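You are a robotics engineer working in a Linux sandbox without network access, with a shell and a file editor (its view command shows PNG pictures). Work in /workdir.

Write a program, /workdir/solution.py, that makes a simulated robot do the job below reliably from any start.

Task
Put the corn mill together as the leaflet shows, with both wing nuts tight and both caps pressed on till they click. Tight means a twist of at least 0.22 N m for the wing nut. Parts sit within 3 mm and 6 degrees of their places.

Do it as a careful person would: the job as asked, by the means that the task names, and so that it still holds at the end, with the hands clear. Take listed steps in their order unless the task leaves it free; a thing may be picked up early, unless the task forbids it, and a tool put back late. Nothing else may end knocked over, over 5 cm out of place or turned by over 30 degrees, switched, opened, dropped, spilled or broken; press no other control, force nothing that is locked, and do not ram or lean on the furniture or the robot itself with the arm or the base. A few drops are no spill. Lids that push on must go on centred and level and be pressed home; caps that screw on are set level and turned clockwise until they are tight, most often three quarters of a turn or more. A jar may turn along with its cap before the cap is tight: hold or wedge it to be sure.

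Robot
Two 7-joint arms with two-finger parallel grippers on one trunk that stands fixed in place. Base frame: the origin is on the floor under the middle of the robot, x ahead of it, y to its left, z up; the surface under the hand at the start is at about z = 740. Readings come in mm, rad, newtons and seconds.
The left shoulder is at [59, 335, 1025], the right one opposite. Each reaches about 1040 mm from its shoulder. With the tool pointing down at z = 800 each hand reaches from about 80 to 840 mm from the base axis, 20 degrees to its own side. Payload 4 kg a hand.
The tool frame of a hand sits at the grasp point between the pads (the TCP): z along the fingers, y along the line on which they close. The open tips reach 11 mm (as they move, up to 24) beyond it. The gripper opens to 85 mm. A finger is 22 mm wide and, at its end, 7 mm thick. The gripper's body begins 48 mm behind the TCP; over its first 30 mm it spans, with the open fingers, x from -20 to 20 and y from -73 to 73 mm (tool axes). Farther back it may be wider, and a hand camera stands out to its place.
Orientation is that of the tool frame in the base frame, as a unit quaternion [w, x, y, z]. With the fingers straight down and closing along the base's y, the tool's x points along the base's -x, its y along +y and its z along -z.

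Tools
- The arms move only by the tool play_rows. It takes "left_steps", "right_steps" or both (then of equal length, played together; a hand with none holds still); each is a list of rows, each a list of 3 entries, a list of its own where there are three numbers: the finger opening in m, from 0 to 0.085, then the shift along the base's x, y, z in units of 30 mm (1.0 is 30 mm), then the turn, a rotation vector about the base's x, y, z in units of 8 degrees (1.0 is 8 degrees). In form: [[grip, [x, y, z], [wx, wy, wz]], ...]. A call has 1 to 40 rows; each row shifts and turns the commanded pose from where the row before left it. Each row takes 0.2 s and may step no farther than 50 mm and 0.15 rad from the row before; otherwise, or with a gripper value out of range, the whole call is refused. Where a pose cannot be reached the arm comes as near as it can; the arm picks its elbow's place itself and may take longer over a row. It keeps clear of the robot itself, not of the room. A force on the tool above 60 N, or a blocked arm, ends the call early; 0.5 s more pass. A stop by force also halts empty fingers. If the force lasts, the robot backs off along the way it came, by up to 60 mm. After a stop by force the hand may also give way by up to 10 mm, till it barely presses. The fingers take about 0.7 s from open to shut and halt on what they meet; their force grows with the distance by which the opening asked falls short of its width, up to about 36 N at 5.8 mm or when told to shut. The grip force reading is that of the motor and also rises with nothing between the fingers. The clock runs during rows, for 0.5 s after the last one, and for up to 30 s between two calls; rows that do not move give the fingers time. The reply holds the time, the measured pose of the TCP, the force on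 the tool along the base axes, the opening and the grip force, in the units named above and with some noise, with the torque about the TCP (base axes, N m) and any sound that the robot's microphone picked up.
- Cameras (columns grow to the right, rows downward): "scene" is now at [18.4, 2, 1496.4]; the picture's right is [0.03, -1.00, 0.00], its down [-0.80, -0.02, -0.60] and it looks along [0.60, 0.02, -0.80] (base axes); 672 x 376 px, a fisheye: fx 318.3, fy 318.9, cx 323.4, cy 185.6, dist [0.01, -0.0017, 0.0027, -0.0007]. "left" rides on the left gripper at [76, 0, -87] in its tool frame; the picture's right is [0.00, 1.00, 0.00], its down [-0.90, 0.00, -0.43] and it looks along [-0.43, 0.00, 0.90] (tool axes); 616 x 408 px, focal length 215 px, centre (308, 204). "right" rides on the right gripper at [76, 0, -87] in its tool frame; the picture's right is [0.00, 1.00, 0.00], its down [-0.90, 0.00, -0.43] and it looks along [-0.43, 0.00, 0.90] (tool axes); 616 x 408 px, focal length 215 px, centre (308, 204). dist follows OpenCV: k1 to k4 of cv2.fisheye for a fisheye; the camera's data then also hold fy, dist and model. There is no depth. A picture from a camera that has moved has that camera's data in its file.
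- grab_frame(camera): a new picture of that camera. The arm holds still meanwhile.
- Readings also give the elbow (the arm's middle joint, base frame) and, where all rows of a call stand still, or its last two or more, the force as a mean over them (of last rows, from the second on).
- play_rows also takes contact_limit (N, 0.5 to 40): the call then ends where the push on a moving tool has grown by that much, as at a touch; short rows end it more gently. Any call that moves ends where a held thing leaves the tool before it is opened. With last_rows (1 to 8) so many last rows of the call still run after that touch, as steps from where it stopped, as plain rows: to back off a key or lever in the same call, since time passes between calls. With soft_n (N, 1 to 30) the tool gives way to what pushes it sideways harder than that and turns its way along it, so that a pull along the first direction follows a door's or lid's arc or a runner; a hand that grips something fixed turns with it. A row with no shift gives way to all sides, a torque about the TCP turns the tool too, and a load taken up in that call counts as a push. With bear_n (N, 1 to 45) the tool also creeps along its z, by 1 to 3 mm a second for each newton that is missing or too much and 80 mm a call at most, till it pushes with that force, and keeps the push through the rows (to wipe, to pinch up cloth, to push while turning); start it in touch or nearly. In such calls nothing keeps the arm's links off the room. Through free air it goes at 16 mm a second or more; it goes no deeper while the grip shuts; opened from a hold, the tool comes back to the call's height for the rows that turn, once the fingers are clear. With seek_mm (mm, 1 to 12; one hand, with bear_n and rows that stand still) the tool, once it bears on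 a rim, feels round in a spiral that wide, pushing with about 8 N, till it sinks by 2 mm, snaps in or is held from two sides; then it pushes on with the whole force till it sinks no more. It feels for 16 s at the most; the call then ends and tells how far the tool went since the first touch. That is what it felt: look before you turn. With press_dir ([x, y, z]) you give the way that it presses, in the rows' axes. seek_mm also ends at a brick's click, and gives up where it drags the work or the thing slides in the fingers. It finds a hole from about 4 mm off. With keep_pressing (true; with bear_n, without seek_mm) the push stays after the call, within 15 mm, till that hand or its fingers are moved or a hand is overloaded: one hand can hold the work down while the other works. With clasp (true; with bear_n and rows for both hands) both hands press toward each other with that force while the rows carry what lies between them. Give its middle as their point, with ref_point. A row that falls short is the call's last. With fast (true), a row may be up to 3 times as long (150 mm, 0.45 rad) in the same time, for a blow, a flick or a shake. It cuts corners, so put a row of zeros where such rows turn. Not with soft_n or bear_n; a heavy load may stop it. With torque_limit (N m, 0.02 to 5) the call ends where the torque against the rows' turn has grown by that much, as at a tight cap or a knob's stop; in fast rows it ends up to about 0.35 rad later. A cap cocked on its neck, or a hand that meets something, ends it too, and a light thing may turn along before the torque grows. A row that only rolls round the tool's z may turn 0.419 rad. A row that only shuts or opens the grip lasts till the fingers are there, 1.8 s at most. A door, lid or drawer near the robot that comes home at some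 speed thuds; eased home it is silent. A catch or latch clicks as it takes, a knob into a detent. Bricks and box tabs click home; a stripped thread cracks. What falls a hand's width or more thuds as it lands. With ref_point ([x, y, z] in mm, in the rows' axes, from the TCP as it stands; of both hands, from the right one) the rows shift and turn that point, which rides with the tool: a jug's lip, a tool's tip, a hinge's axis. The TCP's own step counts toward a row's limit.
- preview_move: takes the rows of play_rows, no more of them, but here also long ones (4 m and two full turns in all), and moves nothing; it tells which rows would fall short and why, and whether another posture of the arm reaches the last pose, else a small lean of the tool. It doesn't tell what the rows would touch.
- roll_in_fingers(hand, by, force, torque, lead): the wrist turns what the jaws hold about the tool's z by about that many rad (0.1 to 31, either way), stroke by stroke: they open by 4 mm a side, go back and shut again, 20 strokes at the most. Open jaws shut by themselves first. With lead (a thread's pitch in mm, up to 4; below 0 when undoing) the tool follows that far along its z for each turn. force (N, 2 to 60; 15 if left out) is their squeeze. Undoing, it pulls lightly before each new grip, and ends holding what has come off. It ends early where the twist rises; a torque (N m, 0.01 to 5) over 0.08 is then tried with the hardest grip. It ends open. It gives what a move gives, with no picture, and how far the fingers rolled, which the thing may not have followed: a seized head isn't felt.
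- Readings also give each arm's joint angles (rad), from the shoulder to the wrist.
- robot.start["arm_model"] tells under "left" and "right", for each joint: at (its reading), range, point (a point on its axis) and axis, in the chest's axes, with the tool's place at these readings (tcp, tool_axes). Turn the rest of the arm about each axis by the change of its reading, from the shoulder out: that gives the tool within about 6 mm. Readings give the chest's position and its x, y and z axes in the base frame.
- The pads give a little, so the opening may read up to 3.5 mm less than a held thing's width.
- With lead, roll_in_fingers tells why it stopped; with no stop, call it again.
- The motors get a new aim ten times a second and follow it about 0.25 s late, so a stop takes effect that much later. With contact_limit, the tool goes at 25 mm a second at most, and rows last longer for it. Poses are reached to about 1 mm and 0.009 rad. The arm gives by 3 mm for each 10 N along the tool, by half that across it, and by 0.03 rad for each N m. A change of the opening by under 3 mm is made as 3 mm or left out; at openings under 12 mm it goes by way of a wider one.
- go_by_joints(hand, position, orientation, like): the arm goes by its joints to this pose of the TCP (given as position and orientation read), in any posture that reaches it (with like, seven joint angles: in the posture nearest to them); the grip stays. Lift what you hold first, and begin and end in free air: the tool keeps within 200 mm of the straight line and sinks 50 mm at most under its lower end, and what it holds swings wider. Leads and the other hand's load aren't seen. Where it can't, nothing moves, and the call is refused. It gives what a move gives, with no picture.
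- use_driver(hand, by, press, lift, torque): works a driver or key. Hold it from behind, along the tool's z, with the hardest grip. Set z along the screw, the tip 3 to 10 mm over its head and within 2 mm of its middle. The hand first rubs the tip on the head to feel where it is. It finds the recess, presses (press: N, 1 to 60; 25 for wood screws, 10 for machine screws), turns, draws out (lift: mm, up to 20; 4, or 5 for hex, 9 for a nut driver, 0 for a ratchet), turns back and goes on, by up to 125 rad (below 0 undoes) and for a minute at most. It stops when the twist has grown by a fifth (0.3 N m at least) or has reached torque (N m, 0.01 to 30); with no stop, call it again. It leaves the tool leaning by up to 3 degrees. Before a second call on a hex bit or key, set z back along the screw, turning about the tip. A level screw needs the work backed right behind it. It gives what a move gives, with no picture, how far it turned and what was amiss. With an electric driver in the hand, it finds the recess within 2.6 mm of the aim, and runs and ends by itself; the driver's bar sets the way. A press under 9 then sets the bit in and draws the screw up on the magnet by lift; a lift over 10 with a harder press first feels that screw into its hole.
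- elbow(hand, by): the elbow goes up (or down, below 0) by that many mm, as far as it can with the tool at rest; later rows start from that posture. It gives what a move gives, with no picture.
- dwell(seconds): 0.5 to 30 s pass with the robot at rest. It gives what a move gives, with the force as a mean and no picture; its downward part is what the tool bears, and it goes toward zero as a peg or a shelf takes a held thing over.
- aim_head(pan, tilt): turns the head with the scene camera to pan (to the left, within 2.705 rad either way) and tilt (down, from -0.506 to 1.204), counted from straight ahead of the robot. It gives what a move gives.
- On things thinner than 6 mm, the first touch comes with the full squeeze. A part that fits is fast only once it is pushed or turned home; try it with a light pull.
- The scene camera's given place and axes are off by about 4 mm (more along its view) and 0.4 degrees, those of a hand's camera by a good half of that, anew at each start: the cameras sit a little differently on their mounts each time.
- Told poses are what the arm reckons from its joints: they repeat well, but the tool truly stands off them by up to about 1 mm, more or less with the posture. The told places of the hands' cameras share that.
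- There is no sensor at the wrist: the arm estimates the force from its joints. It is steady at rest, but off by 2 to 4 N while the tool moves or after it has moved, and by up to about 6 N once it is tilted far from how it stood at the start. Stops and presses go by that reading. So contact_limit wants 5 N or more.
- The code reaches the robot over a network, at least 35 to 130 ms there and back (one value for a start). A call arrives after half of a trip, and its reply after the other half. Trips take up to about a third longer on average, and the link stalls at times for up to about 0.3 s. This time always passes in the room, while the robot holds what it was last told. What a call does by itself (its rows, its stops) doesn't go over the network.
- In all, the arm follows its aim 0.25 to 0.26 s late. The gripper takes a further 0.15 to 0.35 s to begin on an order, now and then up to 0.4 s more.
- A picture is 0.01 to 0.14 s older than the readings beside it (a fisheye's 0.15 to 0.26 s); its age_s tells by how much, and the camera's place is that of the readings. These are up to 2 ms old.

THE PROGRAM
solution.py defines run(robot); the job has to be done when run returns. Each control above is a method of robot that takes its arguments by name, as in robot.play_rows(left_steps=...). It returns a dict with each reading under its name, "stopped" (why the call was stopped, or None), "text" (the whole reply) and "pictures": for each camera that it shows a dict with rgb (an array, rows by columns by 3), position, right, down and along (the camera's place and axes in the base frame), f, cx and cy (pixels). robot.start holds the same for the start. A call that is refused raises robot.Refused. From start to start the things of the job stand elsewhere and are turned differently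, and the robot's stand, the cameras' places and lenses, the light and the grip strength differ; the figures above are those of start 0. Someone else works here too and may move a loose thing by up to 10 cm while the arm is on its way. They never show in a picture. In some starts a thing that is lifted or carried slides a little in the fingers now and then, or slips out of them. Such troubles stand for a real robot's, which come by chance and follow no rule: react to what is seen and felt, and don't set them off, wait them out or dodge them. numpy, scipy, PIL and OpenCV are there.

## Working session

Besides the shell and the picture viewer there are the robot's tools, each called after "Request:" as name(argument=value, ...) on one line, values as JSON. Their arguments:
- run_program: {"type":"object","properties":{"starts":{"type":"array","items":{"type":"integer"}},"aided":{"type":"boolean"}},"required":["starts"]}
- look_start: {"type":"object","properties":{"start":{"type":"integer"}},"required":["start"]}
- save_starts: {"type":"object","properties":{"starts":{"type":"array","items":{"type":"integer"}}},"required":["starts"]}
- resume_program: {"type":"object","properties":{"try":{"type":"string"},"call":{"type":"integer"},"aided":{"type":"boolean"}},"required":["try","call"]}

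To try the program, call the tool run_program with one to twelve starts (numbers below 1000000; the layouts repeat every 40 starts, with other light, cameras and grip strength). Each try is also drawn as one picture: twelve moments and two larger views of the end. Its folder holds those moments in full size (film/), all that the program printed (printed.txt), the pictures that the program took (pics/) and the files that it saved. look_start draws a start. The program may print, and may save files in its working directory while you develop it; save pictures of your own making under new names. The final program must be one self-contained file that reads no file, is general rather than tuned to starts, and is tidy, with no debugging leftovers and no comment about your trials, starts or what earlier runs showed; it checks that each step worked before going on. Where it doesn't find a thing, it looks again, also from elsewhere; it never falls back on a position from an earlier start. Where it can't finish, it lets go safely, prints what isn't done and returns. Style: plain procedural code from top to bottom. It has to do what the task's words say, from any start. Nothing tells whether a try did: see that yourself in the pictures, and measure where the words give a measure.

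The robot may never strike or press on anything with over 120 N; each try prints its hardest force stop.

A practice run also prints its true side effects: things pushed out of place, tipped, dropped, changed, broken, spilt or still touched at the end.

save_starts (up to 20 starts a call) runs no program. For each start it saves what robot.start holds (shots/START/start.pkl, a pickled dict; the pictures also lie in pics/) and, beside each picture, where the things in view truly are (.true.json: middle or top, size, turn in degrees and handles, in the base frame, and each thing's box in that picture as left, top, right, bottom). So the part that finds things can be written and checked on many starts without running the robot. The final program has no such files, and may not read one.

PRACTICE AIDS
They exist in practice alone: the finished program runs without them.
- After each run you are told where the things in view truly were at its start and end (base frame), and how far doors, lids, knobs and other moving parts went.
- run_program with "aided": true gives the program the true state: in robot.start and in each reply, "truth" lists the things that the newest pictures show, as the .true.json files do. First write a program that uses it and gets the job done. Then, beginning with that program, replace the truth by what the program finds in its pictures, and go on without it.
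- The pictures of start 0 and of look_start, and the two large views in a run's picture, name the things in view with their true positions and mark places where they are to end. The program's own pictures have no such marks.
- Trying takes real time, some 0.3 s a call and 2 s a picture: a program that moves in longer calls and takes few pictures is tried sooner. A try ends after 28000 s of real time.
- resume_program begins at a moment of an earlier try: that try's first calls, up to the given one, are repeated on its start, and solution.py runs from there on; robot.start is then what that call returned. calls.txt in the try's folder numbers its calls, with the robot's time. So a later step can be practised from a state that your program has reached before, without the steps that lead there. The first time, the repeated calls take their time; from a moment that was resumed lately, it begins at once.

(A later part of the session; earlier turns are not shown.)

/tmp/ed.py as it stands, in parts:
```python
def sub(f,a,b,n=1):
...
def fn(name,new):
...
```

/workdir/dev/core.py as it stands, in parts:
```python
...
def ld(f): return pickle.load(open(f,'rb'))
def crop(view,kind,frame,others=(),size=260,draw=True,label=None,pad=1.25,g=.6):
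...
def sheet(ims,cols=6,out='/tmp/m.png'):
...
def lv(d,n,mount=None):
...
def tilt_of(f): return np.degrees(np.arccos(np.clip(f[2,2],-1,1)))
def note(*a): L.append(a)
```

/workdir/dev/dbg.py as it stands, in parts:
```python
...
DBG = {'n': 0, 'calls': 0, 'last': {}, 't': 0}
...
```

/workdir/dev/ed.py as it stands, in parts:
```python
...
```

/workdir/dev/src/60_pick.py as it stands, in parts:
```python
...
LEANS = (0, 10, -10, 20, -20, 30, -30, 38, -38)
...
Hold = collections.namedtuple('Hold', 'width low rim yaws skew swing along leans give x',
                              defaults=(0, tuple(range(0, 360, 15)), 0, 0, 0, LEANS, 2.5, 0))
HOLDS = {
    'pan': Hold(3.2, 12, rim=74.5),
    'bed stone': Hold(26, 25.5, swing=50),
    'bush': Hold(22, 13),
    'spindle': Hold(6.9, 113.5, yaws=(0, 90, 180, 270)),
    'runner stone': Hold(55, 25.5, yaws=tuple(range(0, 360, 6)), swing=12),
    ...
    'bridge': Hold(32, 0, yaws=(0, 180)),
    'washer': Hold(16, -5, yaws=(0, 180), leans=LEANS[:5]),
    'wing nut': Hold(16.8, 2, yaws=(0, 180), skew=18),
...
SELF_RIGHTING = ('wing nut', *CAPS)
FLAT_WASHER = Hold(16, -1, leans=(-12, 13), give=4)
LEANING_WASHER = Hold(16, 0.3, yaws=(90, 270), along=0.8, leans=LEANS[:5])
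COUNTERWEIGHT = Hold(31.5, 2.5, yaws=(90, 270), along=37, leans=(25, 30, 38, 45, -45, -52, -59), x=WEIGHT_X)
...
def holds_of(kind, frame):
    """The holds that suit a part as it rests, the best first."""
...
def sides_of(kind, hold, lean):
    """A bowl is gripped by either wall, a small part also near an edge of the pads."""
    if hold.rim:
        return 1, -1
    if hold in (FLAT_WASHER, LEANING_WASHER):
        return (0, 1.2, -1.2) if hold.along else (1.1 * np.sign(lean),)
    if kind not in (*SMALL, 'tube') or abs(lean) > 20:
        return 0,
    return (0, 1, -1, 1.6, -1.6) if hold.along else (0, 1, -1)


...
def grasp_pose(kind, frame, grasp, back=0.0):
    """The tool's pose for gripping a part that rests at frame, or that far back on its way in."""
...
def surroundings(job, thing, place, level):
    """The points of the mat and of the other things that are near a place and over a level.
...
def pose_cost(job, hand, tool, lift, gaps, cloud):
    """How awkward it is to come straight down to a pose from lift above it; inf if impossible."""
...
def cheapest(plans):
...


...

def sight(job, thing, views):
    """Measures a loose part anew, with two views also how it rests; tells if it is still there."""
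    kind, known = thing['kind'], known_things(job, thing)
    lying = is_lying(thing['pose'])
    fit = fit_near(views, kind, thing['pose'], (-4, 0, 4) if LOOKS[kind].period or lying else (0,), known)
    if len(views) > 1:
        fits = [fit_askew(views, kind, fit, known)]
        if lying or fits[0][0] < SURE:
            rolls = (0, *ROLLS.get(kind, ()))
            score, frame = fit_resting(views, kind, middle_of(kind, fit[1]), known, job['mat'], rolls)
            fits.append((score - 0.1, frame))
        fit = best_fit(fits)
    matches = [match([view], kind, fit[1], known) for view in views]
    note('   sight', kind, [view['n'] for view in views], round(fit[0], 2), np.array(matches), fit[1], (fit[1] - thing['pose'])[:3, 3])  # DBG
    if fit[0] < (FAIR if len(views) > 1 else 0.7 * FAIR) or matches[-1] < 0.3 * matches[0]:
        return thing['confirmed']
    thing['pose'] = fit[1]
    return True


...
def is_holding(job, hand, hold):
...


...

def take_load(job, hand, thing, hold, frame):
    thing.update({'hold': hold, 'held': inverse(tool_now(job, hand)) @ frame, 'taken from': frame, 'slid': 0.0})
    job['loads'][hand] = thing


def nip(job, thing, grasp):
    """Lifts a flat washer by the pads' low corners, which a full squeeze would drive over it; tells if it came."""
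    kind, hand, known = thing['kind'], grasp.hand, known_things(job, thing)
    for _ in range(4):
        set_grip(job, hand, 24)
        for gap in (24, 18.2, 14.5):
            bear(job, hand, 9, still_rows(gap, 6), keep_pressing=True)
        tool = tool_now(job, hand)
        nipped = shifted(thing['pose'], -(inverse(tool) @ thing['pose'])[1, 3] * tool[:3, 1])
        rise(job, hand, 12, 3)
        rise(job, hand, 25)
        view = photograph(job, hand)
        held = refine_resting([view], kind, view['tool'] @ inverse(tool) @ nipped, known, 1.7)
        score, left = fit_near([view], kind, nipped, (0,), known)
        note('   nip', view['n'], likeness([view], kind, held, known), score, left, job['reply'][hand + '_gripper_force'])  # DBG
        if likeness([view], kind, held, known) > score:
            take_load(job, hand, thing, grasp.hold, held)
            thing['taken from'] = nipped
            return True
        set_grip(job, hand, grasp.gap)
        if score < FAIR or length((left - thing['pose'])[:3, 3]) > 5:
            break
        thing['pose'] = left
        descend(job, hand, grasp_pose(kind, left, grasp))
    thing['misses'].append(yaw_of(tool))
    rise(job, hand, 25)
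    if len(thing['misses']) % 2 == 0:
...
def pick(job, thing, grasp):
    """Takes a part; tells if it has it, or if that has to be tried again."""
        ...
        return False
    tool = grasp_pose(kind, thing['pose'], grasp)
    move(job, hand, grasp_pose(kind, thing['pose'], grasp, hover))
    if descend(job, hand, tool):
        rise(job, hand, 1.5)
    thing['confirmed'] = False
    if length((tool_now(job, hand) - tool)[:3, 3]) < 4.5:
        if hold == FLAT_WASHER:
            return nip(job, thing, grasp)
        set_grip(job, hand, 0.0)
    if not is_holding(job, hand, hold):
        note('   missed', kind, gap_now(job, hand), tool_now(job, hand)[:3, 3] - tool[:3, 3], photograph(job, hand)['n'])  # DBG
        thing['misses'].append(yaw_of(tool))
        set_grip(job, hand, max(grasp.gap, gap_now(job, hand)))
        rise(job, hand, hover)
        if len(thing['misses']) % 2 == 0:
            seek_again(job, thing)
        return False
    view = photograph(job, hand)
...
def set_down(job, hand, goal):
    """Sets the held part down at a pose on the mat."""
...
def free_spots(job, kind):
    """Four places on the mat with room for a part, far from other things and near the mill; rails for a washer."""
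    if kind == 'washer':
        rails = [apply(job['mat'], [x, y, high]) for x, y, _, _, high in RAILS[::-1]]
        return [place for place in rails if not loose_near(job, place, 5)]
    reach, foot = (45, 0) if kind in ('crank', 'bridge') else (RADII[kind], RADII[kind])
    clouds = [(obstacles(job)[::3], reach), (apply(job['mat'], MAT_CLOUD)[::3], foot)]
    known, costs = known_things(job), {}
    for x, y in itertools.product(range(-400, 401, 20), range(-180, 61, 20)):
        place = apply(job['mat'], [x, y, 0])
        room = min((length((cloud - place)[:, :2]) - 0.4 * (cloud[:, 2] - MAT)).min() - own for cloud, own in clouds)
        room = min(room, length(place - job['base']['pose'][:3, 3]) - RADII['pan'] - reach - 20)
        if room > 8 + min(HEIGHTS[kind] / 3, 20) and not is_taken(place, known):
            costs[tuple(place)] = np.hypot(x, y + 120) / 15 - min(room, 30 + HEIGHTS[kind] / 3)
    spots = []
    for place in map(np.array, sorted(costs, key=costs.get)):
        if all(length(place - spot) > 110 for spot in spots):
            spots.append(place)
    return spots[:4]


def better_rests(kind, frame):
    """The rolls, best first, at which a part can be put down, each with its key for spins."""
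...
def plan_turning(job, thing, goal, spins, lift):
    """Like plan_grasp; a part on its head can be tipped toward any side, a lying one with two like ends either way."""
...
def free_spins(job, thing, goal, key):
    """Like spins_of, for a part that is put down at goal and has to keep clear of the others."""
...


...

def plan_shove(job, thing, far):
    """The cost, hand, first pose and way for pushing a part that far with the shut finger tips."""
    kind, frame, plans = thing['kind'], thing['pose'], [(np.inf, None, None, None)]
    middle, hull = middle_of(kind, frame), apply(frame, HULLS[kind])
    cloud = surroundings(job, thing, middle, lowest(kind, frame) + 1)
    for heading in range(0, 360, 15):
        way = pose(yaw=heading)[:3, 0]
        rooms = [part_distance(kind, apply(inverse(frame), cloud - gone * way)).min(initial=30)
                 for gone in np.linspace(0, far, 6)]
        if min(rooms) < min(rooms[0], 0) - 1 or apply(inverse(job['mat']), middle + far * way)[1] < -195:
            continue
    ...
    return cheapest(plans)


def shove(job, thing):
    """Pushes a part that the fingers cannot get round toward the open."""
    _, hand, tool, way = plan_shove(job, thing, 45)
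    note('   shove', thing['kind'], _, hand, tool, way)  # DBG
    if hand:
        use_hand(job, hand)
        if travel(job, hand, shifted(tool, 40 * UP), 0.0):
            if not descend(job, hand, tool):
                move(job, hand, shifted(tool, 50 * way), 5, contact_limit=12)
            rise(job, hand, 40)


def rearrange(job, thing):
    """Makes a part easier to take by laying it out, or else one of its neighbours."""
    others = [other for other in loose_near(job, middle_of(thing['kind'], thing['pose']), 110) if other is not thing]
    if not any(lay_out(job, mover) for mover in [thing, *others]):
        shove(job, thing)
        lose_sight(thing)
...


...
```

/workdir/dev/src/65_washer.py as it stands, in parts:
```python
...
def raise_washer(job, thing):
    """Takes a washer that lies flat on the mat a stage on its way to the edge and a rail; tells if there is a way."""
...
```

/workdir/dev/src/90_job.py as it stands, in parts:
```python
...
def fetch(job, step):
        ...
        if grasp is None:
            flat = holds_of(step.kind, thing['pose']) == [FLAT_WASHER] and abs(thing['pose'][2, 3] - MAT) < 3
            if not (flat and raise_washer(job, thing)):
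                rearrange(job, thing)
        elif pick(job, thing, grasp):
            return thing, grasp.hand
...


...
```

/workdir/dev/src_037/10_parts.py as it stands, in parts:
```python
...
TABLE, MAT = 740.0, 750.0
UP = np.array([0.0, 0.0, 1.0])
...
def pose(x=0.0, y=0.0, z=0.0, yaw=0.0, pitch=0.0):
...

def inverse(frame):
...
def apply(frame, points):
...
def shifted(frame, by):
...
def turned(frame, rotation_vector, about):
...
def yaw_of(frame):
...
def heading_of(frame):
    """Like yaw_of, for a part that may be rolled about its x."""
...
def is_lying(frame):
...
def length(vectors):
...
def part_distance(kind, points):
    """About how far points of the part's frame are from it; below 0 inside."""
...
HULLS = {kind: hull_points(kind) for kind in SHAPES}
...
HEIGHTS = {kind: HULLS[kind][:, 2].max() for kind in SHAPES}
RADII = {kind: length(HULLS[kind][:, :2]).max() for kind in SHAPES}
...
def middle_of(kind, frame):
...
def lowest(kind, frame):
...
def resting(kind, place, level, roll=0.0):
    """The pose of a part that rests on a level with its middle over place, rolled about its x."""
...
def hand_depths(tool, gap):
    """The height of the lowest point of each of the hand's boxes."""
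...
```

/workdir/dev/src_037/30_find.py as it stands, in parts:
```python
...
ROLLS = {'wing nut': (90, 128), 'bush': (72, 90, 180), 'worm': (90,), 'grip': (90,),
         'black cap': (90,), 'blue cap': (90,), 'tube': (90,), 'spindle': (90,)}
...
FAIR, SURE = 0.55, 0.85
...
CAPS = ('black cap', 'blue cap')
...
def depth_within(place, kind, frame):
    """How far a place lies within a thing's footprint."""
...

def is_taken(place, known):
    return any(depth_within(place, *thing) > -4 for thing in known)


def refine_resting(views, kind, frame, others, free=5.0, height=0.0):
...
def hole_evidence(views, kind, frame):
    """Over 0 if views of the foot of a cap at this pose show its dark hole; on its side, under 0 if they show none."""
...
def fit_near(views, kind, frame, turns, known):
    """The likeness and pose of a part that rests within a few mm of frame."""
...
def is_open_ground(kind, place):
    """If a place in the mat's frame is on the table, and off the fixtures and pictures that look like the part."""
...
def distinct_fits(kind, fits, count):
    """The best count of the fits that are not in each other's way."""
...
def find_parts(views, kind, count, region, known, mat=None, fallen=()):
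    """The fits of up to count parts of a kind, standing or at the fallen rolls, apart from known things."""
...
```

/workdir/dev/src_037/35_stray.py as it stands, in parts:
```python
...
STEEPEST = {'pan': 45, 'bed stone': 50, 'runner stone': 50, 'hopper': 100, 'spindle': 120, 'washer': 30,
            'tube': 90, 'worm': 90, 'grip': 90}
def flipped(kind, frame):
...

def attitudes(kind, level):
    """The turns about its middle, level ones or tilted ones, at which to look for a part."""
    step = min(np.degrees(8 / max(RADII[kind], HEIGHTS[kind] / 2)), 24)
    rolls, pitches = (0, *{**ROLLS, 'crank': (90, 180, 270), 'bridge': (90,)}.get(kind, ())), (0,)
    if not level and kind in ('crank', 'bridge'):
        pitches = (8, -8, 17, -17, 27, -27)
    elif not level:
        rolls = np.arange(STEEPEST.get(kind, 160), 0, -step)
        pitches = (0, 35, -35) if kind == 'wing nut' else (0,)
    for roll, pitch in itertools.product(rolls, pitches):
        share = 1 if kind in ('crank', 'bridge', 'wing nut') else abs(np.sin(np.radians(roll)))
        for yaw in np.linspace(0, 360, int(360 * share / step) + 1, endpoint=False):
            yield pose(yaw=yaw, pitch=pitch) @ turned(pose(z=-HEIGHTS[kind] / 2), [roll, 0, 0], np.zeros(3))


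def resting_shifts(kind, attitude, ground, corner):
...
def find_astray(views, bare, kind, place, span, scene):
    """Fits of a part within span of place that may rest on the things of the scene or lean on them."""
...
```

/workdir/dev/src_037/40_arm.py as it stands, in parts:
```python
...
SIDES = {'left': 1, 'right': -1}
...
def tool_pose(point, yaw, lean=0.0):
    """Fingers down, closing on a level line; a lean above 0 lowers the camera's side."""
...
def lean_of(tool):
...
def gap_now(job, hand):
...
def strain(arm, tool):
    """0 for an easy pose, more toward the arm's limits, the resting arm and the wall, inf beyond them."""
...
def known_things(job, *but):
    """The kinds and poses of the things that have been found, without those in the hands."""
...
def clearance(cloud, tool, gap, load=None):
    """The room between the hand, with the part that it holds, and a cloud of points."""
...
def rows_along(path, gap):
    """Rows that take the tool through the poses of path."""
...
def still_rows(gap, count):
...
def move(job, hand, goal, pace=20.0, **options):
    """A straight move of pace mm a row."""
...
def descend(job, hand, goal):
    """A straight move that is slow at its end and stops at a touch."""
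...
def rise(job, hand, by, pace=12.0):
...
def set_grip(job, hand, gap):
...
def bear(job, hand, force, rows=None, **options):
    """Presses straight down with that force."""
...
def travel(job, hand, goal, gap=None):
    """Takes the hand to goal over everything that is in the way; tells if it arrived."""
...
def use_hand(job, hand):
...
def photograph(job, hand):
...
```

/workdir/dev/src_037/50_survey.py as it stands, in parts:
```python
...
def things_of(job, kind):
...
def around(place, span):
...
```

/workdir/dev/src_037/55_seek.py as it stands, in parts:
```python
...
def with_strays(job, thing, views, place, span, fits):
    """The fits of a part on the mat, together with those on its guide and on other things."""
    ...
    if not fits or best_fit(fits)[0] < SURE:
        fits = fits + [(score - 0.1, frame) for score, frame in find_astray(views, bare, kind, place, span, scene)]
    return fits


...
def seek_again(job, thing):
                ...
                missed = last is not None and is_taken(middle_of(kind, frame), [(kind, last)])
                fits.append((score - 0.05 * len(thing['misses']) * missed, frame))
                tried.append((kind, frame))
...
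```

View /tmp/m.png

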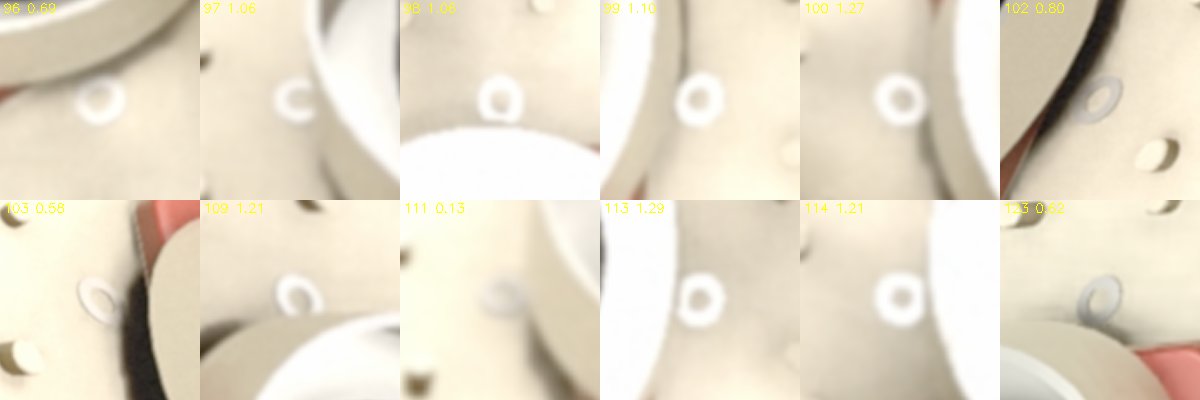

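```bash
cd /workdir/dev; cp -r src src_041; rm src/65_washer.py; python3 - <<'E'
from ed import *
fn('is_taken','''
def is_taken(place, known):
    return any(depth_within(place, *thing) > -4 and lowest(*thing) < max(place[2], MAT + 1) + 7 for thing in known)
''')
sub('55',"""        fits = fits + [(score - 0.1, frame) for score, frame in find_astray(views, bare, kind, place, span, scene)]
""","""        fits = fits + [(score - 0.1, frame) for score, frame in find_astray(views, bare, kind, place, span, scene)
                       if kind != 'washer' or is_open_ground(kind, apply(inverse(job['mat']), frame[:3, 3]))]
""")
sub('55',"0.05 * len(thing['misses']) * missed","0.05 * min(len(thing['misses']), 5) * missed")
sub('60',"FLAT_WASHER = Hold(16, -1, leans=(-12, 13), give=4)","FLAT_WASHER = Hold(16, -0.5, leans=(12, -12, 22, -22, 30, -30), give=3)")
sub('60',"else (1.1 * np.sign(lean),)","else (1.75 * np.sign(lean) - lean / 39,)")
sub('60',"'washer': Hold(16, -5, yaws=(0, 180), leans=LEANS[:5]),","'washer': Hold(16, -5, yaws=(0, 180), leans=LEANS[:5], give=3),")
sub('60',"along=0.8, leans=LEANS[:5])","along=0.8, leans=LEANS[:5], give=3)")
fn('nip','''
def nip(job, thing, grasp):
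    """Shuts the pads' low corners on a flat washer, anew if they ride up over it."""
    kind, hand = thing['kind'], grasp.hand
    for _ in range(5):
        for gap in (24, 18.5, 15, 0):
            bear(job, hand, 6, still_rows(gap, 4), keep_pressing=True)
        note('   nip', gap_now(job, hand))  # DBG
        if is_holding(job, hand, grasp.hold):
            return
        rise(job, hand, 25)
        set_grip(job, hand, grasp.gap)
        score, frame = fit_near([photograph(job, hand)], kind, thing['pose'], (0,), known_things(job, thing))
        note('   left', DBG['n'], score, frame)  # DBG
        if score < FAIR or length((frame - thing['pose'])[:3, 3]) > 5:
            return
        thing['pose'] = frame
        descend(job, hand, grasp_pose(kind, frame, grasp))
''')
sub('60',"""            return nip(job, thing, grasp)
        set_grip(job, hand, 0.0)
""","""            nip(job, thing, grasp)
        else:
            set_grip(job, hand, 0.0)
""")
sub('90',"""            flat = holds_of(step.kind, thing['pose']) == [FLAT_WASHER] and abs(thing['pose'][2, 3] - MAT) < 3
            if not (flat and raise_washer(job, thing)):
                rearrange(job, thing)
""","""            rearrange(job, thing)
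""")
E
cat > /tmp/a.py <<'E'
exec(open('/workdir/dev/core.py').read())
d='/workdir/runs/035_start90'
ims=[]
for n in (186,187,188,189,190,192,193,197,198,199,209,213):
    v=lv(d,n)
    ims.append(crop(v,'bush',pose(640,-316,740),size=240,pad=2.6,draw=False,label='%d'%(n)))
    print(n,[(t['centre'],t['tilt'],t['yaw'],t['size']) for t in v['truth'] if t['name']=='wing nut' and t['centre'][2]<800])
sheet(ims[:12],6)
E
python3 /tmp/a.py; for r in /workdir/runs/0*_start{10,50}; do echo $r; W=130 ./st $r 14 14 2>/dev/null| grep -v "inf None\|askew" | head -6; done | tail -22
```

```text
186 [([646.0, -313.0, 748.0], 90, 80.0, [38.0, 17.0, 20.0])]
187 [([646.0, -313.0, 748.0], 90, 80.0, [38.0, 17.0, 20.0])]
188 [([644.0, -312.0, 759.0], 100, 102.0, [38.0, 17.0, 20.0])]
189 [([643.0, -323.0, 749.0], 90, 96.0, [38.0, 17.0, 20.0])]
190 [([643.0, -323.0, 749.0], 90, 96.0, [38.0, 17.0, 20.0])]
192 [([643.0, -323.0, 749.0], 90, 96.0, [38.0, 17.0, 20.0])]
193 [([640.0, -314.0, 750.0], 78, 123.0, [38.0, 17.0, 20.0])]
197 [([640.0, -314.0, 748.0], 90, 122.0, [38.0, 17.0, 20.0])]
198 [([640.0, -314.0, 748.0], 90, 122.0, [38.0, 17.0, 20.0])]
199 [([640.0, -314.0, 748.0], 90, 122.0, [38.0, 17.0, 20.0])]
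209 [([640.0, -314.0, 748.0], 90, 122.0, [38.0, 17.0, 20.0])]
213 [([640.0, -314.0, 748.0], 90, 122.0, [38.0, 17.0, 20.0])]
/workdir/runs/019_start10
/workdir/runs/020_start10
/workdir/runs/024_start10
/workdir/runs/027_start10
== step 14 wing nut virtual call 354
   plan wing nut 14.89 (right 37 90 0 1.6 57) <445.3 -180.9 758.2 yaw 180.0 tilt 90.0>
   sight wing nut [119] 0.7 [0.34] <648.3 -313.0 748.4 yaw -96.8 tilt 91.1> [0.31 0. 0.29]
   sight wing nut [119, 120] 0.73 [0.4 0.39] <636.7 -313.0 748.2 yaw 89.9 tilt 89.8> [-11.61 -0.07 -0.2 ]
/workdir/runs/0*_start50
```

View /tmp/m.png

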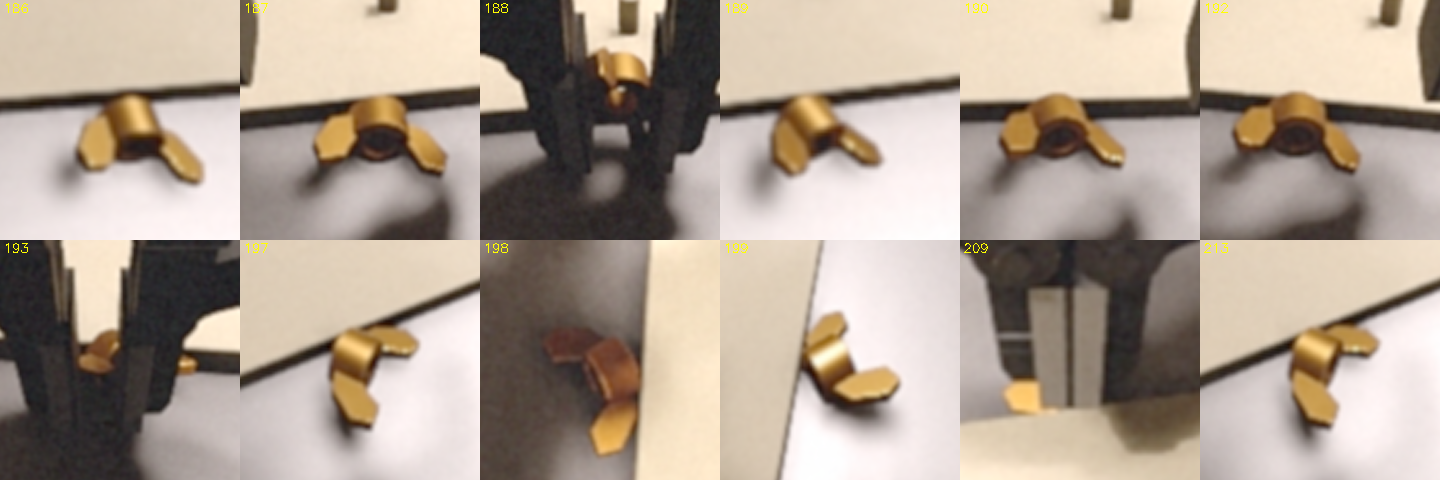

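```bash
cd /workdir/dev; grep -n "^def follow_load" -A42 src/70_fit_on.py | cut -d- -f2-; W=170 ./st 035_start98 18 60 | grep -v "inf None\|#" | sed -n 4,24p; W=190 ./st 035_start94 15 40 | grep -v "inf None\|#" | sed -n 6,20p
```

```text
153:def follow_load(job, hand, view, floor=TABLE):
    """Checks that the part is still in the fingers, and if it has slid (down to floor at most) or tipped."""
    thing, tool = job['loads'][hand], view['tool']
    if not is_holding(job, hand, thing['hold']):
        lose_load(job, hand)
    kind, frame, views, others = thing['kind'], tool @ thing['held'], [dict(view, load=[])], known_things(job)
    most = np.clip(lowest(kind, frame) - floor + 1.5, 1, 16)
    stayed, slid = (search(views, kind, frame, 0, 1, others=others, lifts=lifts, blur=0.5)
                    for lifts in (np.arange(-1, 1.1, 0.5), np.arange(6, -most, -0.5)))
    note('   load', view['n'], 'slide', (slid - frame)[2, 3], 'gain', round(match(views, kind, slid, others) - match(views, kind, stayed, others), 2), 'SLID' * int(match(views, kind, slid, others) > match(views, kind, stayed, others) + 0.17))  # DBG
    if match(views, kind, slid, others) > match(views, kind, stayed, others) + 0.17:
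        thing['slid'] = max(thing['slid'] + frame[2, 3] - slid[2, 3], 0.0)
        frame = slid
    if RADII[kind] > 45 or kind in SLENDER and thing['hold'].along:
        slack, pads = [2, 0.2, 1, 3, 3, 2 * bool(LOOKS[kind].period)], pose(*apply(tool, [0, 0, 18]), yaw_of(tool))
        tipped = refine(views, kind, frame, slack, others, pads, (8, 7, 6, 5, 4, 3, 3, 2, 2))
        if match(views, kind, tipped, others) > match(views, kind, frame, others) + 0.1:
            note('   TIPPED', turn_between(frame, tipped), (tipped - frame)[:3, 3], match(views, kind, tipped, others), match(views, kind, frame, others))  # DBG
            frame = tipped
    thing['pose'], thing['held'] = frame, inverse(tool) @ frame


def load_pose(job, hand):
    return tool_now(job, hand) @ job['loads'][hand]['held']


def load_height(job, hand):
    return load_pose(job, hand)[2, 3] - job['base']['pose'][2, 3]


def tool_for(job, hand, step, spin, height):
    """The tool's pose that has the held part on its guide at a height."""
    return seat_pose(job, step, height) @ pose(yaw=spin) @ inverse(job['loads'][hand]['held'])


def easiest_spin(job, hand, step):
    """The held part's turn against its seat that suits the hand best."""
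    thing, seat = job['loads'][hand], seat_pose(job, step, step.seat)
    cloud = surroundings(job, thing, seat[:3, 3], seat[2, 3] + max(thing['hold'].low, 1))
    lift, costs = hover_height(job, step) - step.seat, spins_of(step.kind, step.key or 5)
    for spin in costs:
        tool = tool_for(job, hand, step, spin, step.seat)
        costs[spin] += seat_cost(job, hand, thing['hold'], tool, seat, lift, cloud)
   plan blue cap 4.016 (right 14.4 272.8 0 0 34.4) <586.2 -28.5 976.0 yaw -12.6>
   sight blue cap [195] 1.14 [0.83] <572.2 -296.0 750.0> [ 0.32 -0.05 0. ]
      askew blue cap 1.152 1.168 0.6821 <572.4 -296.2 750.3 yaw 0.0 tilt 3.1>
   sight blue cap [195, 196] 1.15 [0.82 0.86] <572.4 -296.0 750.0> [0.16 0.03 0. ]
   gripped blue cap 197 14.9 moved [0.05 0.1 0. ] held [-0.4 0.41 27.3 ] 0.51
== step 18h blue cap call 713 t 1501
DROP blue cap 4.8 [ 90.04 2.66 262.3 ] view 198
TROUBLE the blue cap slipped out of the fingers 199
== step 18 blue cap call 718 t 1508
   measured base 201 [ 0.11 -0.03 0. ] <580.2 60.4 750.0 yaw -87.6> 0.59
   measured crank 201 [ 0.03 0.92 -0.27] <-1.1 0.3 159.7 yaw 1.3 tilt 0.1> 0.46
      on guide 0.01962 <589.9 -30.9 994.0 yaw -87.6>
   seek blue cap [586.49 -29.44 750. ] [202, 203, 204] (0.9456 <521.4 -87.0 750.0>) (0.01962 <589.9 -30.9 994.0 yaw -87.6 tilt 0.0>)
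      closer [205, 206, 207] 0.8701 <521.5 -86.8 750.0> 0.8701 <521.5 -86.8 750.0 yaw 0.0 tilt 0.0>
RESULT blue cap unseen ([145. -65. 6.] 0) views 6
   plan blue cap 4.511 (left 14.4 47.77 10 0 34.4) <586.2 -28.5 976.0 yaw -27.6>
   sight blue cap [208] 0.77 [0.56] <521.0 -86.3 750.0> [-0.54 0.49 0. ]
      askew blue cap 0.6855 0.6903 1.85 <521.7 -86.1 748.4 yaw -0.0 tilt 2.0>
   sight blue cap [208, 209] 0.92 [0.85 0.64] <525.7 -83.7 757.2 yaw -59.5 tilt 90.2> [4.69 2.62 7.2 ]
   plan blue cap 4.949 (left 14.4 90 30 0 34.4) <419.3 53.1 750.0 yaw 165.0>
   sight blue cap [210] 1.21 [0.88] <514.9 -90.3 757.1 yaw 121.0 tilt 89.0> [-10.83 -6.66 -0.13]
   gripped crank 271 22.1 moved [ 0.45 -0.04 0. ] held [-10.8 0.42 29.34] 0.82
== step 15h crank call 961 t 2133
DROP crank 3.6 [ 55.58 -6.91 245.4 ] view 271
TROUBLE the crank slipped out of the fingers 272
== step 15 crank call 964 t 2138
      on guide 0.01525 <663.7 58.4 928.3 yaw 13.3>
   seek crank [654.1 0.04 750. ] [273, 274, 275] (0.2111 <577.9 -143.7 761.0 yaw -115.6 tilt 87.5>) (0.06206 <595.6 -98.5 809.1 yaw -124.4 tilt 174.1>)
      on guide 0.1099 <663.6 54.6 910.6 yaw -136.6>
   seek crank [707.17 49.23 750. ] [276, 277] (0.1556 <801.3 84.9 737.9 yaw -56.2 tilt 4.0>) (0.1425 <801.7 160.7 737.0 yaw 56.2 tilt 0.6>)
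   seek crank [ 686.36 -139.62 750. ] [278, 279, 280] (0.2956 <535.2 -149.7 763.4 yaw 66.2 tilt 96.3>) (0.2559 <530.6 -197.8 772.6 yaw 74.9 tilt 93.2>)
   seek crank [518.32 70.05 750. ] [281, 282, 283] (0.01919 <619.6 24.9 806.3 yaw 114.2 tilt 93.3>) (0.01381 <588.5 -60.4 756.0 yaw -113.2 tilt 3.0>)
   seek crank [ 497.5 -118.81 750. ] [284, 285, 286] (0.3333 <550.2 -201.7 763.0 yaw -113.5 tilt 93.8>) (0.2487 <539.6 -140.2 759.1 yaw 66.9 tilt 84.9>)
   seek crank [727.99 238.09 750. ] [287, 288, 289] (0.09501 <652.0 134.9 781.1 yaw 46.0 tilt 84.6>) (0.06309 <679.0 99.6 926.6 yaw 77.4 tilt 92.6>)
   seek crank [539.13 258.9 750. ] [290, 291, 292] (-0.0007587 <446.9 341.3 739.1 yaw -91.0 tilt 71.5>) (-0.01089 <431.5 213.0 735.6 yaw -93.0 tilt 71.9>)
   seek crank [ 665.55 -328.48 750. ] [293, 294, 295] (0.613 <537.3 -195.4 750.0 yaw 60.3>)
```

```bash
cd /workdir/dev; W=150 ./st 035_start98 18 90 | grep "sight" | sed -n 6,13p; W=190 ./st 035_start94 15 40 | grep -v "inf None\|#" | sed -n 21,22p; cat > /tmp/a.py <<'E'
exec(open('/workdir/dev/core.py').read())
ims=[]
d='/workdir/runs/035_start98'
f=pose(525.7,-83.7,757.2)
for n in range(208,220):
    v=lv(d,n)
    ims.append(crop(v,'bush',pose(520.3,-87,747),size=200,pad=1.1,draw=False,label='%d'%(n)))
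    t=[t for t in v['things'] if t['kind']=='blue cap'][0]['pose']
    if n==210: f=t
    if n>=210: print(n,hole_evidence([v],'blue cap',f),hole_evidence([v],'blue cap',flipped('blue cap',f)))
d='/workdir/runs/035_start94'
for n in (273,278,284,285,296,297):
    v=lv(d,n)
    print([(t['centre'],t['tilt'],t['yaw']) for t in v['truth'] if t['name']=='crank arm'])
    ims.append(crop(v,'pan',pose(550,-185,747),size=200,pad=1.4,draw=False,label='%d'%(n)))
sheet(ims,6)
E
python3 /tmp/a.py
```

```text
   sight blue cap [211] 0.96 [0.7] <514.8 -90.3 757.1 yaw 119.7 tilt 89.3> [-0.02 0.02 0.05]
   sight blue cap [211, 212] 0.85 [0.7 0.54] <525.6 -83.9 757.4 yaw -59.6 tilt 89.7> [10.72 6.45 0.26]
   sight blue cap [213] 1.2 [0.88] <514.7 -90.4 757.4 yaw 120.5 tilt 89.5> [-10.83 -6.56 -0.02]
   sight blue cap [214] 0.97 [0.71] <514.8 -90.2 757.3 yaw 120.6 tilt 89.4> [ 0.02 0.23 -0. ]
   sight blue cap [214, 215] 0.88 [0.71 0.58] <525.7 -83.8 757.4 yaw -60.1 tilt 89.8> [10.97 6.35 0.07]
   sight blue cap [216] 1.19 [0.87] <514.7 -90.2 757.3 yaw 120.9 tilt 89.0> [-10.98 -6.3 -0.09]
   sight blue cap [217] 1 [0.73] <515.0 -90.3 757.4 yaw 120.7 tilt 89.4> [ 0.25 -0.16 0.05]
   sight blue cap [217, 218] 0.87 [0.73 0.54] <525.7 -83.8 757.5 yaw -59.1 tilt 89.8> [10.68 6.55 0.18]
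      closer [296, 297, 298] 0.2867 <537.9 -196.1 750.0 yaw 54.1> 0.3331 <531.4 -192.7 741.8 yaw 60.2 tilt 1.8>
   seek crank [ 476.69 -307.67 750. ] [299, 300, 301] (0.3943 <536.2 -203.8 749.1 yaw 52.1 tilt 3.2>) (0.382 <549.6 -202.4 763.4 yaw -113.3 tilt 88.1>)
210 0.0 0.2
211 0.0 0.0
212 0.0 -0.0765484869480133
213 0.0 0.2
214 0.0 0.0
215 0.0 -0.07401004433631897
216 0.0 0.1844695508480072
217 0.0 0.0
218 0.0 -0.0834437906742096
219 0.0 0.18835553526878357
[([523.0, -170.0, 762.0], 90, 65.0)]
[([523.0, -170.0, 762.0], 90, 65.0)]
[([523.0, -170.0, 762.0], 90, 65.0)]
[([523.0, -170.0, 762.0], 90, 65.0)]
[([523.0, -170.0, 762.0], 90, 65.0)]
[([523.0, -170.0, 762.0], 90, 65.0)]
```

View /tmp/m.png

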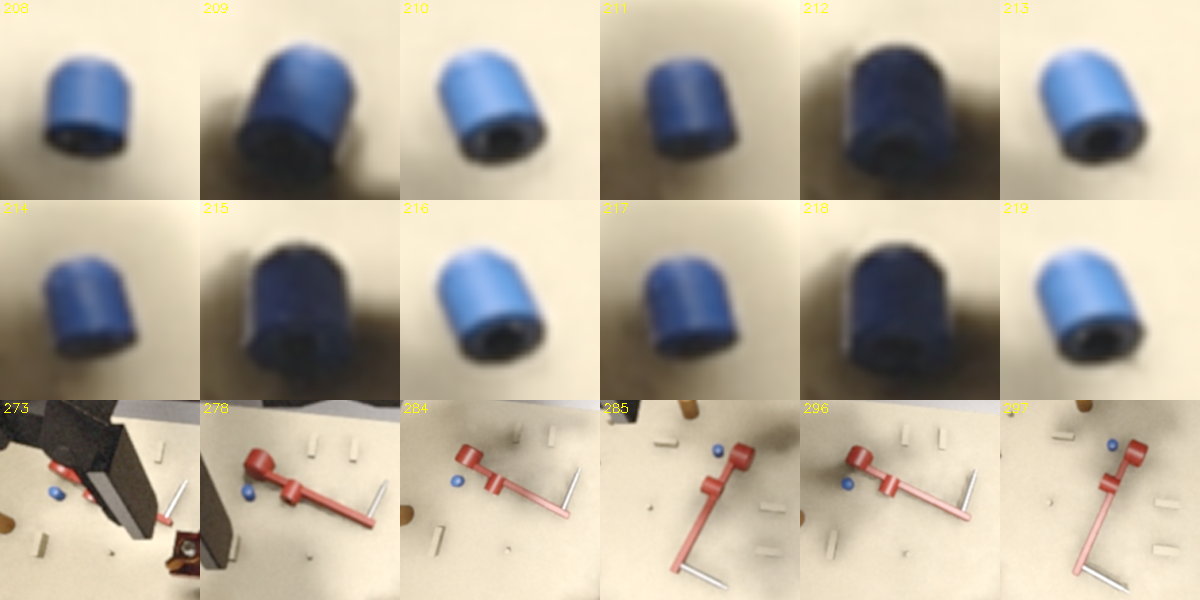

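```bash
cd /workdir/dev; grep -n "'misses': \[\]" -B3 -A3 src/50_survey.py | cut -d- -f2-; python3 - <<'E'
from ed import *
fn('attitudes','''
def attitudes(kind, level):
    """The turns about its middle, level ones or tilted ones, at which to look for a part."""
    step = min(np.degrees(8 / max(RADII[kind], HEIGHTS[kind] / 2)), 24)
    rolls, pitches = (0, *{**ROLLS, 'crank': (90, 270), 'bridge': (90,)}.get(kind, ())), (0,)
    if kind in ('crank', 'bridge'):
        pitches = (0, 4) if level else (-4, 9, -9, 17, -17, 27, -27)
    elif not level:
        rolls = np.arange(STEEPEST.get(kind, 160), 0, -step)
        pitches = (0, 35, -35) if kind == 'wing nut' else (0,)
    for roll, pitch in itertools.product(rolls, pitches):
        share = 1 if kind in ('crank', 'bridge', 'wing nut') else abs(np.sin(np.radians(roll)))
        for yaw in np.linspace(0, 360, int(360 * share / step) + 1, endpoint=False):
            yield pose(yaw=yaw, pitch=pitch) @ turned(pose(z=-HEIGHTS[kind] / 2), [roll, 0, 0], np.zeros(3))
''')
sub('60','''def sight(job, thing, views):''','''def with_hole_as_seen(cap, views, frame):
    """A cap's pose with the hole at the end where it has shown plainly; the hand's shade may hide it later."""
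    if max(hole_evidence([view], cap['kind'], frame) for view in views) > 0.12:
        cap['hole'] = frame[:3, 3]
    other = flipped(cap['kind'], frame)
    return other if 'hole' in cap and length(other[:3, 3] - cap['hole']) < 3 else frame


def sight(job, thing, views):''')
sub('60',"""        return thing['confirmed']
    thing['pose'] = fit[1]
""","""        return thing['confirmed']
    thing['pose'] = with_hole_as_seen(thing, views, fit[1]) if kind in CAPS else fit[1]
""")
sub('60',"return (0, 1, -1, 1.6, -1.6) if hold.along else (0, 1, -1)","return (0, 1, -1, 1.6, -1.6) if hold.along and kind != 'wing nut' else (0, 1, -1)")
sub('60',"""            set_grip(job, hand, 0.0)
    if not is_holding(job, hand, hold):
""","""            set_grip(job, hand, 0.0)
    if kind == 'wing nut' and hold.width > 30 and is_holding(job, hand, HOLDS[kind]):
        hold, thing['pose'] = hold._replace(width=HOLDS[kind].width), wings_rolled(thing['pose'])
    if not is_holding(job, hand, hold):
""")
sub('60','''def take_load(''','''def wings_rolled(frame):
    """A wing nut's pose once pads that shut on its wing tips have turned it and met its hub."""
    rolled = frame @ pose(yaw=90)
    return shifted(rolled, (lowest('wing nut', frame) - lowest('wing nut', rolled)) * UP)


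def take_load(''')
fn('lay_out','''
def plan_laying_out(job, thing):
    """The cost, grasp, goal, first pose and spot for standing a part in the open, or else for laying it there."""
    kind, plans = thing['kind'], [(np.inf, None, None, thing['pose'], None)]
    rests = enumerate(better_rests(kind, thing['pose']))
    for (rank, (roll, key)), spot in itertools.product(rests, free_spots(job, kind)):
        if cheapest(plans)[0] > 10 + 4 * rank:
            goal = resting(kind, spot, spot[2], roll)
            cost, grasp, goal = plan_turning(job, thing, goal, free_spins(job, thing, goal, key), 50)
            plans.append((cost + 4 * rank, grasp, goal, thing['pose'], spot))
    return cheapest(plans)


def lay_out(job, thing):
    """Stands a part in the open, or lays it so that it can be stood up next; tells if there is a way to."""
    _, grasp, goal, thing['pose'], spot = plan_laying_out(job, thing)
    if grasp and pick(job, thing, grasp):
        goal = goal if thing['hold'] == grasp.hold else goal @ pose(yaw=90)
        set_down(job, grasp.hand, goal)
        thing['misses'] = []
        if not is_lying(goal):
            thing['pose'] = pose(*spot, heading_of(goal))
    return grasp is not None
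''')
fn('plan_shove','''
def shove_pose(job, thing, way, yaw, lean):
    """The pose that has the shut finger tips behind a part, or on top of a washer, to push it one way."""
    kind, frame = thing['kind'], thing['pose']
    middle = middle_of(kind, frame)
    if kind == 'washer':
        return tool_pose(middle + UP, yaw, lean) @ pose(x=-11 * np.sign(lean), z=-24)
    behind = middle + (((apply(frame, HULLS[kind]) - middle) @ way).min() - 15) * way
    level = lowest(kind, frame) + min(HEIGHTS[kind] / 5, 4)
    if depth_within(behind, 'mat', job['mat']) > -14:
        level = max(level, MAT + 2)
    tool = tool_pose(behind, yaw, lean) @ pose(z=-24)
    return shifted(tool, (level - hand_depths(tool, 0)[0]) * UP)


def plan_shove(job, thing, far):
    """The cost, hand, first pose and way for pushing a part that far."""
    kind, frame, plans = thing['kind'], thing['pose'], [(np.inf, None, None, None)]
    middle = middle_of(kind, frame)
    cloud = surroundings(job, thing, middle, lowest(kind, frame) + 1)
    with_part = cloud if kind == 'washer' else np.vstack([cloud, apply(frame, HULLS[kind])])
    for heading in range(0, 360, 15):
        way = pose(yaw=heading)[:3, 0]
        rooms = [part_distance(kind, apply(inverse(frame), cloud - gone * way)).min(initial=30)
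                 for gone in np.linspace(0, far, 6)]
        if min(rooms) < min(rooms[0], 0) - 1 or apply(inverse(job['mat']), middle + far * way)[1] < -195:
            continue
        for hand, yaw, lean in itertools.product(SIDES, range(0, 360, 90), (0, 25, -25, -40)):
            tool = shove_pose(job, thing, way, heading + yaw, lean)
            cost = pose_cost(job, hand, tool, 40, [0], with_part) + abs(lean) / 20 - rooms[-1] / 3
            if cost < cheapest(plans)[0]:
                plans.append((cost + pose_cost(job, hand, shifted(tool, far * way), 40, [0], cloud), hand, tool, way))
    return cheapest(plans)
''')
fn('shove','''
def shove(job, thing):
    """Pushes a part that the fingers cannot get round toward the open."""
    _, hand, tool, way = plan_shove(job, thing, 35)
    note('   shove', thing['kind'], _, hand, tool, way)  # DBG
    if not hand:
        return
    use_hand(job, hand)
    if travel(job, hand, shifted(tool, 40 * UP), 0.0):
        blocked = descend(job, hand, tool)
        if thing['kind'] == 'washer':
            bear(job, hand, 6, keep_pressing=True)
            bear(job, hand, 6, rows_along([shifted(tool, gone * way) for gone in range(0, 41, 5)], 0.0))
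        elif not blocked:
            move(job, hand, shifted(tool, 40 * way), 5, contact_limit=12)
        rise(job, hand, 40)
''')
E
cat > /tmp/a.py <<'E'
exec(open('/workdir/dev/core.py').read())
def J(p):
    job=ld(p)[0]; return job
d='/workdir/runs/035_start94'
job=J(d+'/ck15_2.pkl');th=things_of(job,'crank')[0]
for ns,pl in (((284,285,286),[497.5,-118.8,750]),((278,279,280),[686,-139,750]),((273,274,275),[654,0,750])):
    vs=[lv(d,n) for n in ns];t=time.time()
    print([(round(s,2),f[:3,3],round(tilt_of(f))) for s,f in distinct_fits('crank',with_strays(job,th,vs,np.array(pl,float),135,[]),2)],time.time()-t)
def show(p): print(round(p[0],1),p[1] and p[1]._replace(hold=p[1].hold.width),p[1] and (p[2][:3,3],round(tilt_of(p[2]))))
d='/workdir/runs/035_start90'
job=J(d+'/ck14.pkl');th=[t for t in things_of(job,'wing nut') if not t['fitted']][0]
for n in (188,191,209):
    th['pose']=[t for t in lv(d,n)['things'] if t['kind']=='wing nut' and not t['fitted']][0]['pose']
    if th['pose'] is None: th['pose']=resting('wing nut',np.array([639.9,-313,750]),TABLE,90);th['pose']=turned(th['pose'],(120-heading_of(th['pose']))*UP,middle_of('wing nut',th['pose']))
    t=time.time();p=plan_laying_out(job,th);show(p);s=plan_shove(job,th,35);print(s[0],s[1],s[2][:3,3],lean_of(s[2]),s[3],time.time()-t)
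d='/workdir/runs/035_start95'
job=J(d+'/ck11_2.pkl');th=[t for t in things_of(job,'washer') if t['pose'] is None][0]
for ns,pl in (((95,96,97),[446.5,61,750]),((98,99,100),[368.8,87.7,750])):
    print([(round(s,2),f[:3,3]) for s,f in find_parts([lv(d,n) for n in ns],'washer',1,around(np.array(pl),175),known_things(job),job['mat'],None)])
for xy in ((-14,-78,0),(-20,-89,0),(30,72,0),(100,-50,0),(242,-188,7),(88,-30,15.4)):
    th['pose']=pose(*apply(job['base']['pose'],xy))
    t=time.time();p=plan_laying_out(job,th);show(p);s=plan_shove(job,th,35);print(xy,s[0],s[1],s[1] and (s[2][:3,3],lean_of(s[2]),s[3]),time.time()-t)
E
export OMP_NUM_THREADS=1; python3 /tmp/a.py
```

```text
def survey(job):
    """Finds the base, calibrates the hand cameras on it and finds the loose parts."""
    job['things'] = [{'kind': kind, 'pose': None, 'fitted': kind == 'base',
109:                      'seat': None, 'last place': None, 'confirmed': False, 'misses': []}
                     for kind, look in LOOKS.items() for _ in range(look.count)]
    job['base'] = job['things'][0]
    pictures = job['robot'].start['pictures']
[(np.float64(0.71), array([ 549.23, -202.8 ,  762.57]), 94)] 55.47865295410156
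[(np.float64(0.3), array([ 535.16, -149.69,  763.38]), 96), (np.float64(0.21), array([ 530.76, -197.33,  776.99]), 95)] 58.5695481300354
[(np.float64(0.25), array([ 575.28, -148.54,  761.2 ]), 88), (np.float64(0.07), array([562.25, -92.07, 761.31]), 89)] 64.53762722015381
14.9 Grasp(hand='right', hold=37, yaw=90, lean=10, side=0, gap=57) (array([434.49, -64.81, 753.47]), 25)
-0.866244877031388 right [ 618.63 -285.75  778.11] -25.000000000000004 [ 0.71 -0.71 -0.  ] 2.7212703227996826
14.3 Grasp(hand='right', hold=37, yaw=90, lean=10, side=0, gap=57) (array([434.49, -64.81, 753.47]), 25)
-2.335269090662086 right [ 612.46 -316.93  778.11] -25.000000000000004 [ 0.87 -0.5  -0.  ] 2.084301233291626
inf None None
-0.28013607480621605 right [ 607.26 -311.97  777.21] -40.0 [ 0.87 -0.5  -0.  ] 3.7414464950561523
[]
[(np.float64(1.1), array([439.48, 109.05, 750.  ]))]
inf None None
(-14, -78, 0) inf None None 3.662754774093628
inf None None
(-20, -89, 0) inf None None 3.4067721366882324
inf None None
(30, 72, 0) inf None None 3.108959197998047
inf None None
(100, -50, 0) inf None None 3.6174464225769043
inf None None
(242, -188, 7) -6.950479014719118 left (array([ 351.77, -155.61,  785.2 ]), np.float64(-25.000000000000004), array([ 0.,  1., -0.])) 0.5190072059631348
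inf None None
(88, -30, 15.4) -1.7613506576627658 left (array([490.56,   6.68, 792.66]), np.float64(-40.0), array([-0.71, -0.71, -0.  ])) 3.528014898300171
```

```bash
cd /workdir/dev; cat > /tmp/a.py <<'E'
exec(open('/workdir/dev/core.py').read())
def show(p): print(round(p[0],1),p[1] and p[1]._replace(hold=p[1].hold.width),p[1] and (p[2][:3,3],round(tilt_of(p[2]))))
for d in ('/workdir/runs/035_start95','/workdir/runs/035_start92'):
  job=ld(d+'/ck11.pkl')[0];th=things_of(job,'washer')[0];print(job['base']['pose'][:3,3],[apply(inverse(job['mat']),p).round() for p in free_spots(job,'washer')])
  for xy in ((171,-150,0),(120,-38,0),(-139,51,0),(150,-58,0),(-20,-89,0),(-20,-100,0),(242,-188,7),(215,-250,-10)):
    th['pose']=pose(*apply(job['base']['pose'],xy))
    t=time.time();p=plan_laying_out(job,th);print(xy,end=' ');show(p)
    if not p[1]: s=plan_shove(job,th,35);print('   ',s[0],s[1],s[1] and (s[2][:3,3],lean_of(s[2]),s[3]),time.time()-t)
th['pose']=pose(*apply(job['base']['pose'],(-20,-89,0)))
cloud=surroundings(job,th,th['pose'][:3,3],751)
for yaw in (0,180):
  for lean in (25,40,-25,-40,-55):
    tool=shove_pose(job,th,-job['mat'][:3,1],yaw_of(job['mat'])+90+yaw,lean)
    print(yaw,lean,[round(clearance(cloud,shifted(tool,u*UP),0)) for u in (0,25,60)],[round(strain(job['arms'][h],tool),1) for h in SIDES])
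E
python3 /tmp/a.py
```

```text
[517.69 101.92 750.  ] [array([  90., -170.,    7.]), array([ -50., -170.,    7.])]
(171, -150, 0) 8.2 Grasp(hand='left', hold=16, yaw=np.float64(64.98784892603307), lean=12, side=np.float64(1.4423076923076923), gap=36) (array([ 366.22, -113.32,  757.  ]), 0)
(120, -38, 0) inf None None
    3.306624542497558 right (array([493.85, -27.01, 777.26]), np.float64(-40.0), array([-0.87, -0.5 , -0.  ])) 3.541213274002075
(-139, 51, 0) 8.5 Grasp(hand='left', hold=16, yaw=np.float64(244.98784892603305), lean=12, side=np.float64(1.4423076923076923), gap=36) (array([ 366.22, -113.32,  757.  ]), 0)
(150, -58, 0) 9.6 Grasp(hand='right', hold=16, yaw=np.float64(94.98784892603307), lean=12, side=np.float64(1.4423076923076923), gap=36) (array([ 366.22, -113.32,  757.  ]), 0)
(-20, -89, 0) inf None None
    inf None None 3.535304069519043
(-20, -100, 0) 9.7 Grasp(hand='right', hold=16, yaw=np.float64(349.98784892603305), lean=12, side=np.float64(1.4423076923076923), gap=36) (array([ 366.22, -113.32,  757.  ]), 0)
(242, -188, 7) inf None None
    -6.950479014719118 left (array([ 351.77, -155.61,  785.2 ]), np.float64(-25.000000000000004), array([ 0.,  1., -0.])) 0.49257755279541016
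(215, -250, -10) 8.1 Grasp(hand='right', hold=16, yaw=np.float64(184.98784892603305), lean=22, side=np.float64(1.185897435897436), gap=36) (array([ 366.22, -113.32,  757.  ]), 0)
[499.9   -8.71 750.  ] [array([  90., -170.,    7.]), array([ -50., -170.,    7.])]
(171, -150, 0) 8.3 Grasp(hand='left', hold=16, yaw=np.float64(88.12137536619609), lean=12, side=np.float64(1.4423076923076923), gap=36) (array([ 322.58, -203.66,  757.  ]), 0)
(120, -38, 0) inf None None
    inf None None 3.3069677352905273
(-139, 51, 0) 8.6 Grasp(hand='left', hold=16, yaw=np.float64(238.1213753661961), lean=12, side=np.float64(1.4423076923076923), gap=36) (array([ 322.58, -203.66,  757.  ]), 0)
(150, -58, 0) 8.8 Grasp(hand='left', hold=16, yaw=np.float64(73.12137536619609), lean=12, side=np.float64(1.4423076923076923), gap=36) (array([ 322.58, -203.66,  757.  ]), 0)
(-20, -89, 0) inf None None
    inf None None 3.73422908782959
(-20, -100, 0) 9.9 Grasp(hand='right', hold=16, yaw=np.float64(343.1213753661961), lean=12, side=np.float64(1.4423076923076923), gap=36) (array([326.19, -93.72, 757.  ]), 0)
(242, -188, 7) inf None None
    -6.990124442572374 right (array([ 302.6 , -243.05,  785.2 ]), np.float64(25.000000000000004), array([ 0.,  1., -0.])) 0.4117007255554199
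(215, -250, -10) 8.2 Grasp(hand='right', hold=16, yaw=np.float64(178.1213753661961), lean=22, side=np.float64(1.185897435897436), gap=36) (array([ 322.58, -203.66,  757.  ]), 0)
0 25 [0, 0, 15] [1.6, 1.0]
0 40 [0, 0, 16] [inf, 5.1]
0 -25 [-31, -26, -12] [0.1, 0.0]
0 -40 [-43, -31, -28] [0.1, 0.0]
0 -55 [-42, -42, -17] [inf, inf]
180 25 [-31, -26, -12] [0.0, 0.0]
180 40 [-43, -31, -28] [0.0, 0.0]
180 -25 [0, 0, 15] [1.6, 1.0]
180 -40 [0, 0, 16] [inf, 5.2]
180 -55 [4, 3, 17] [inf, inf]
```

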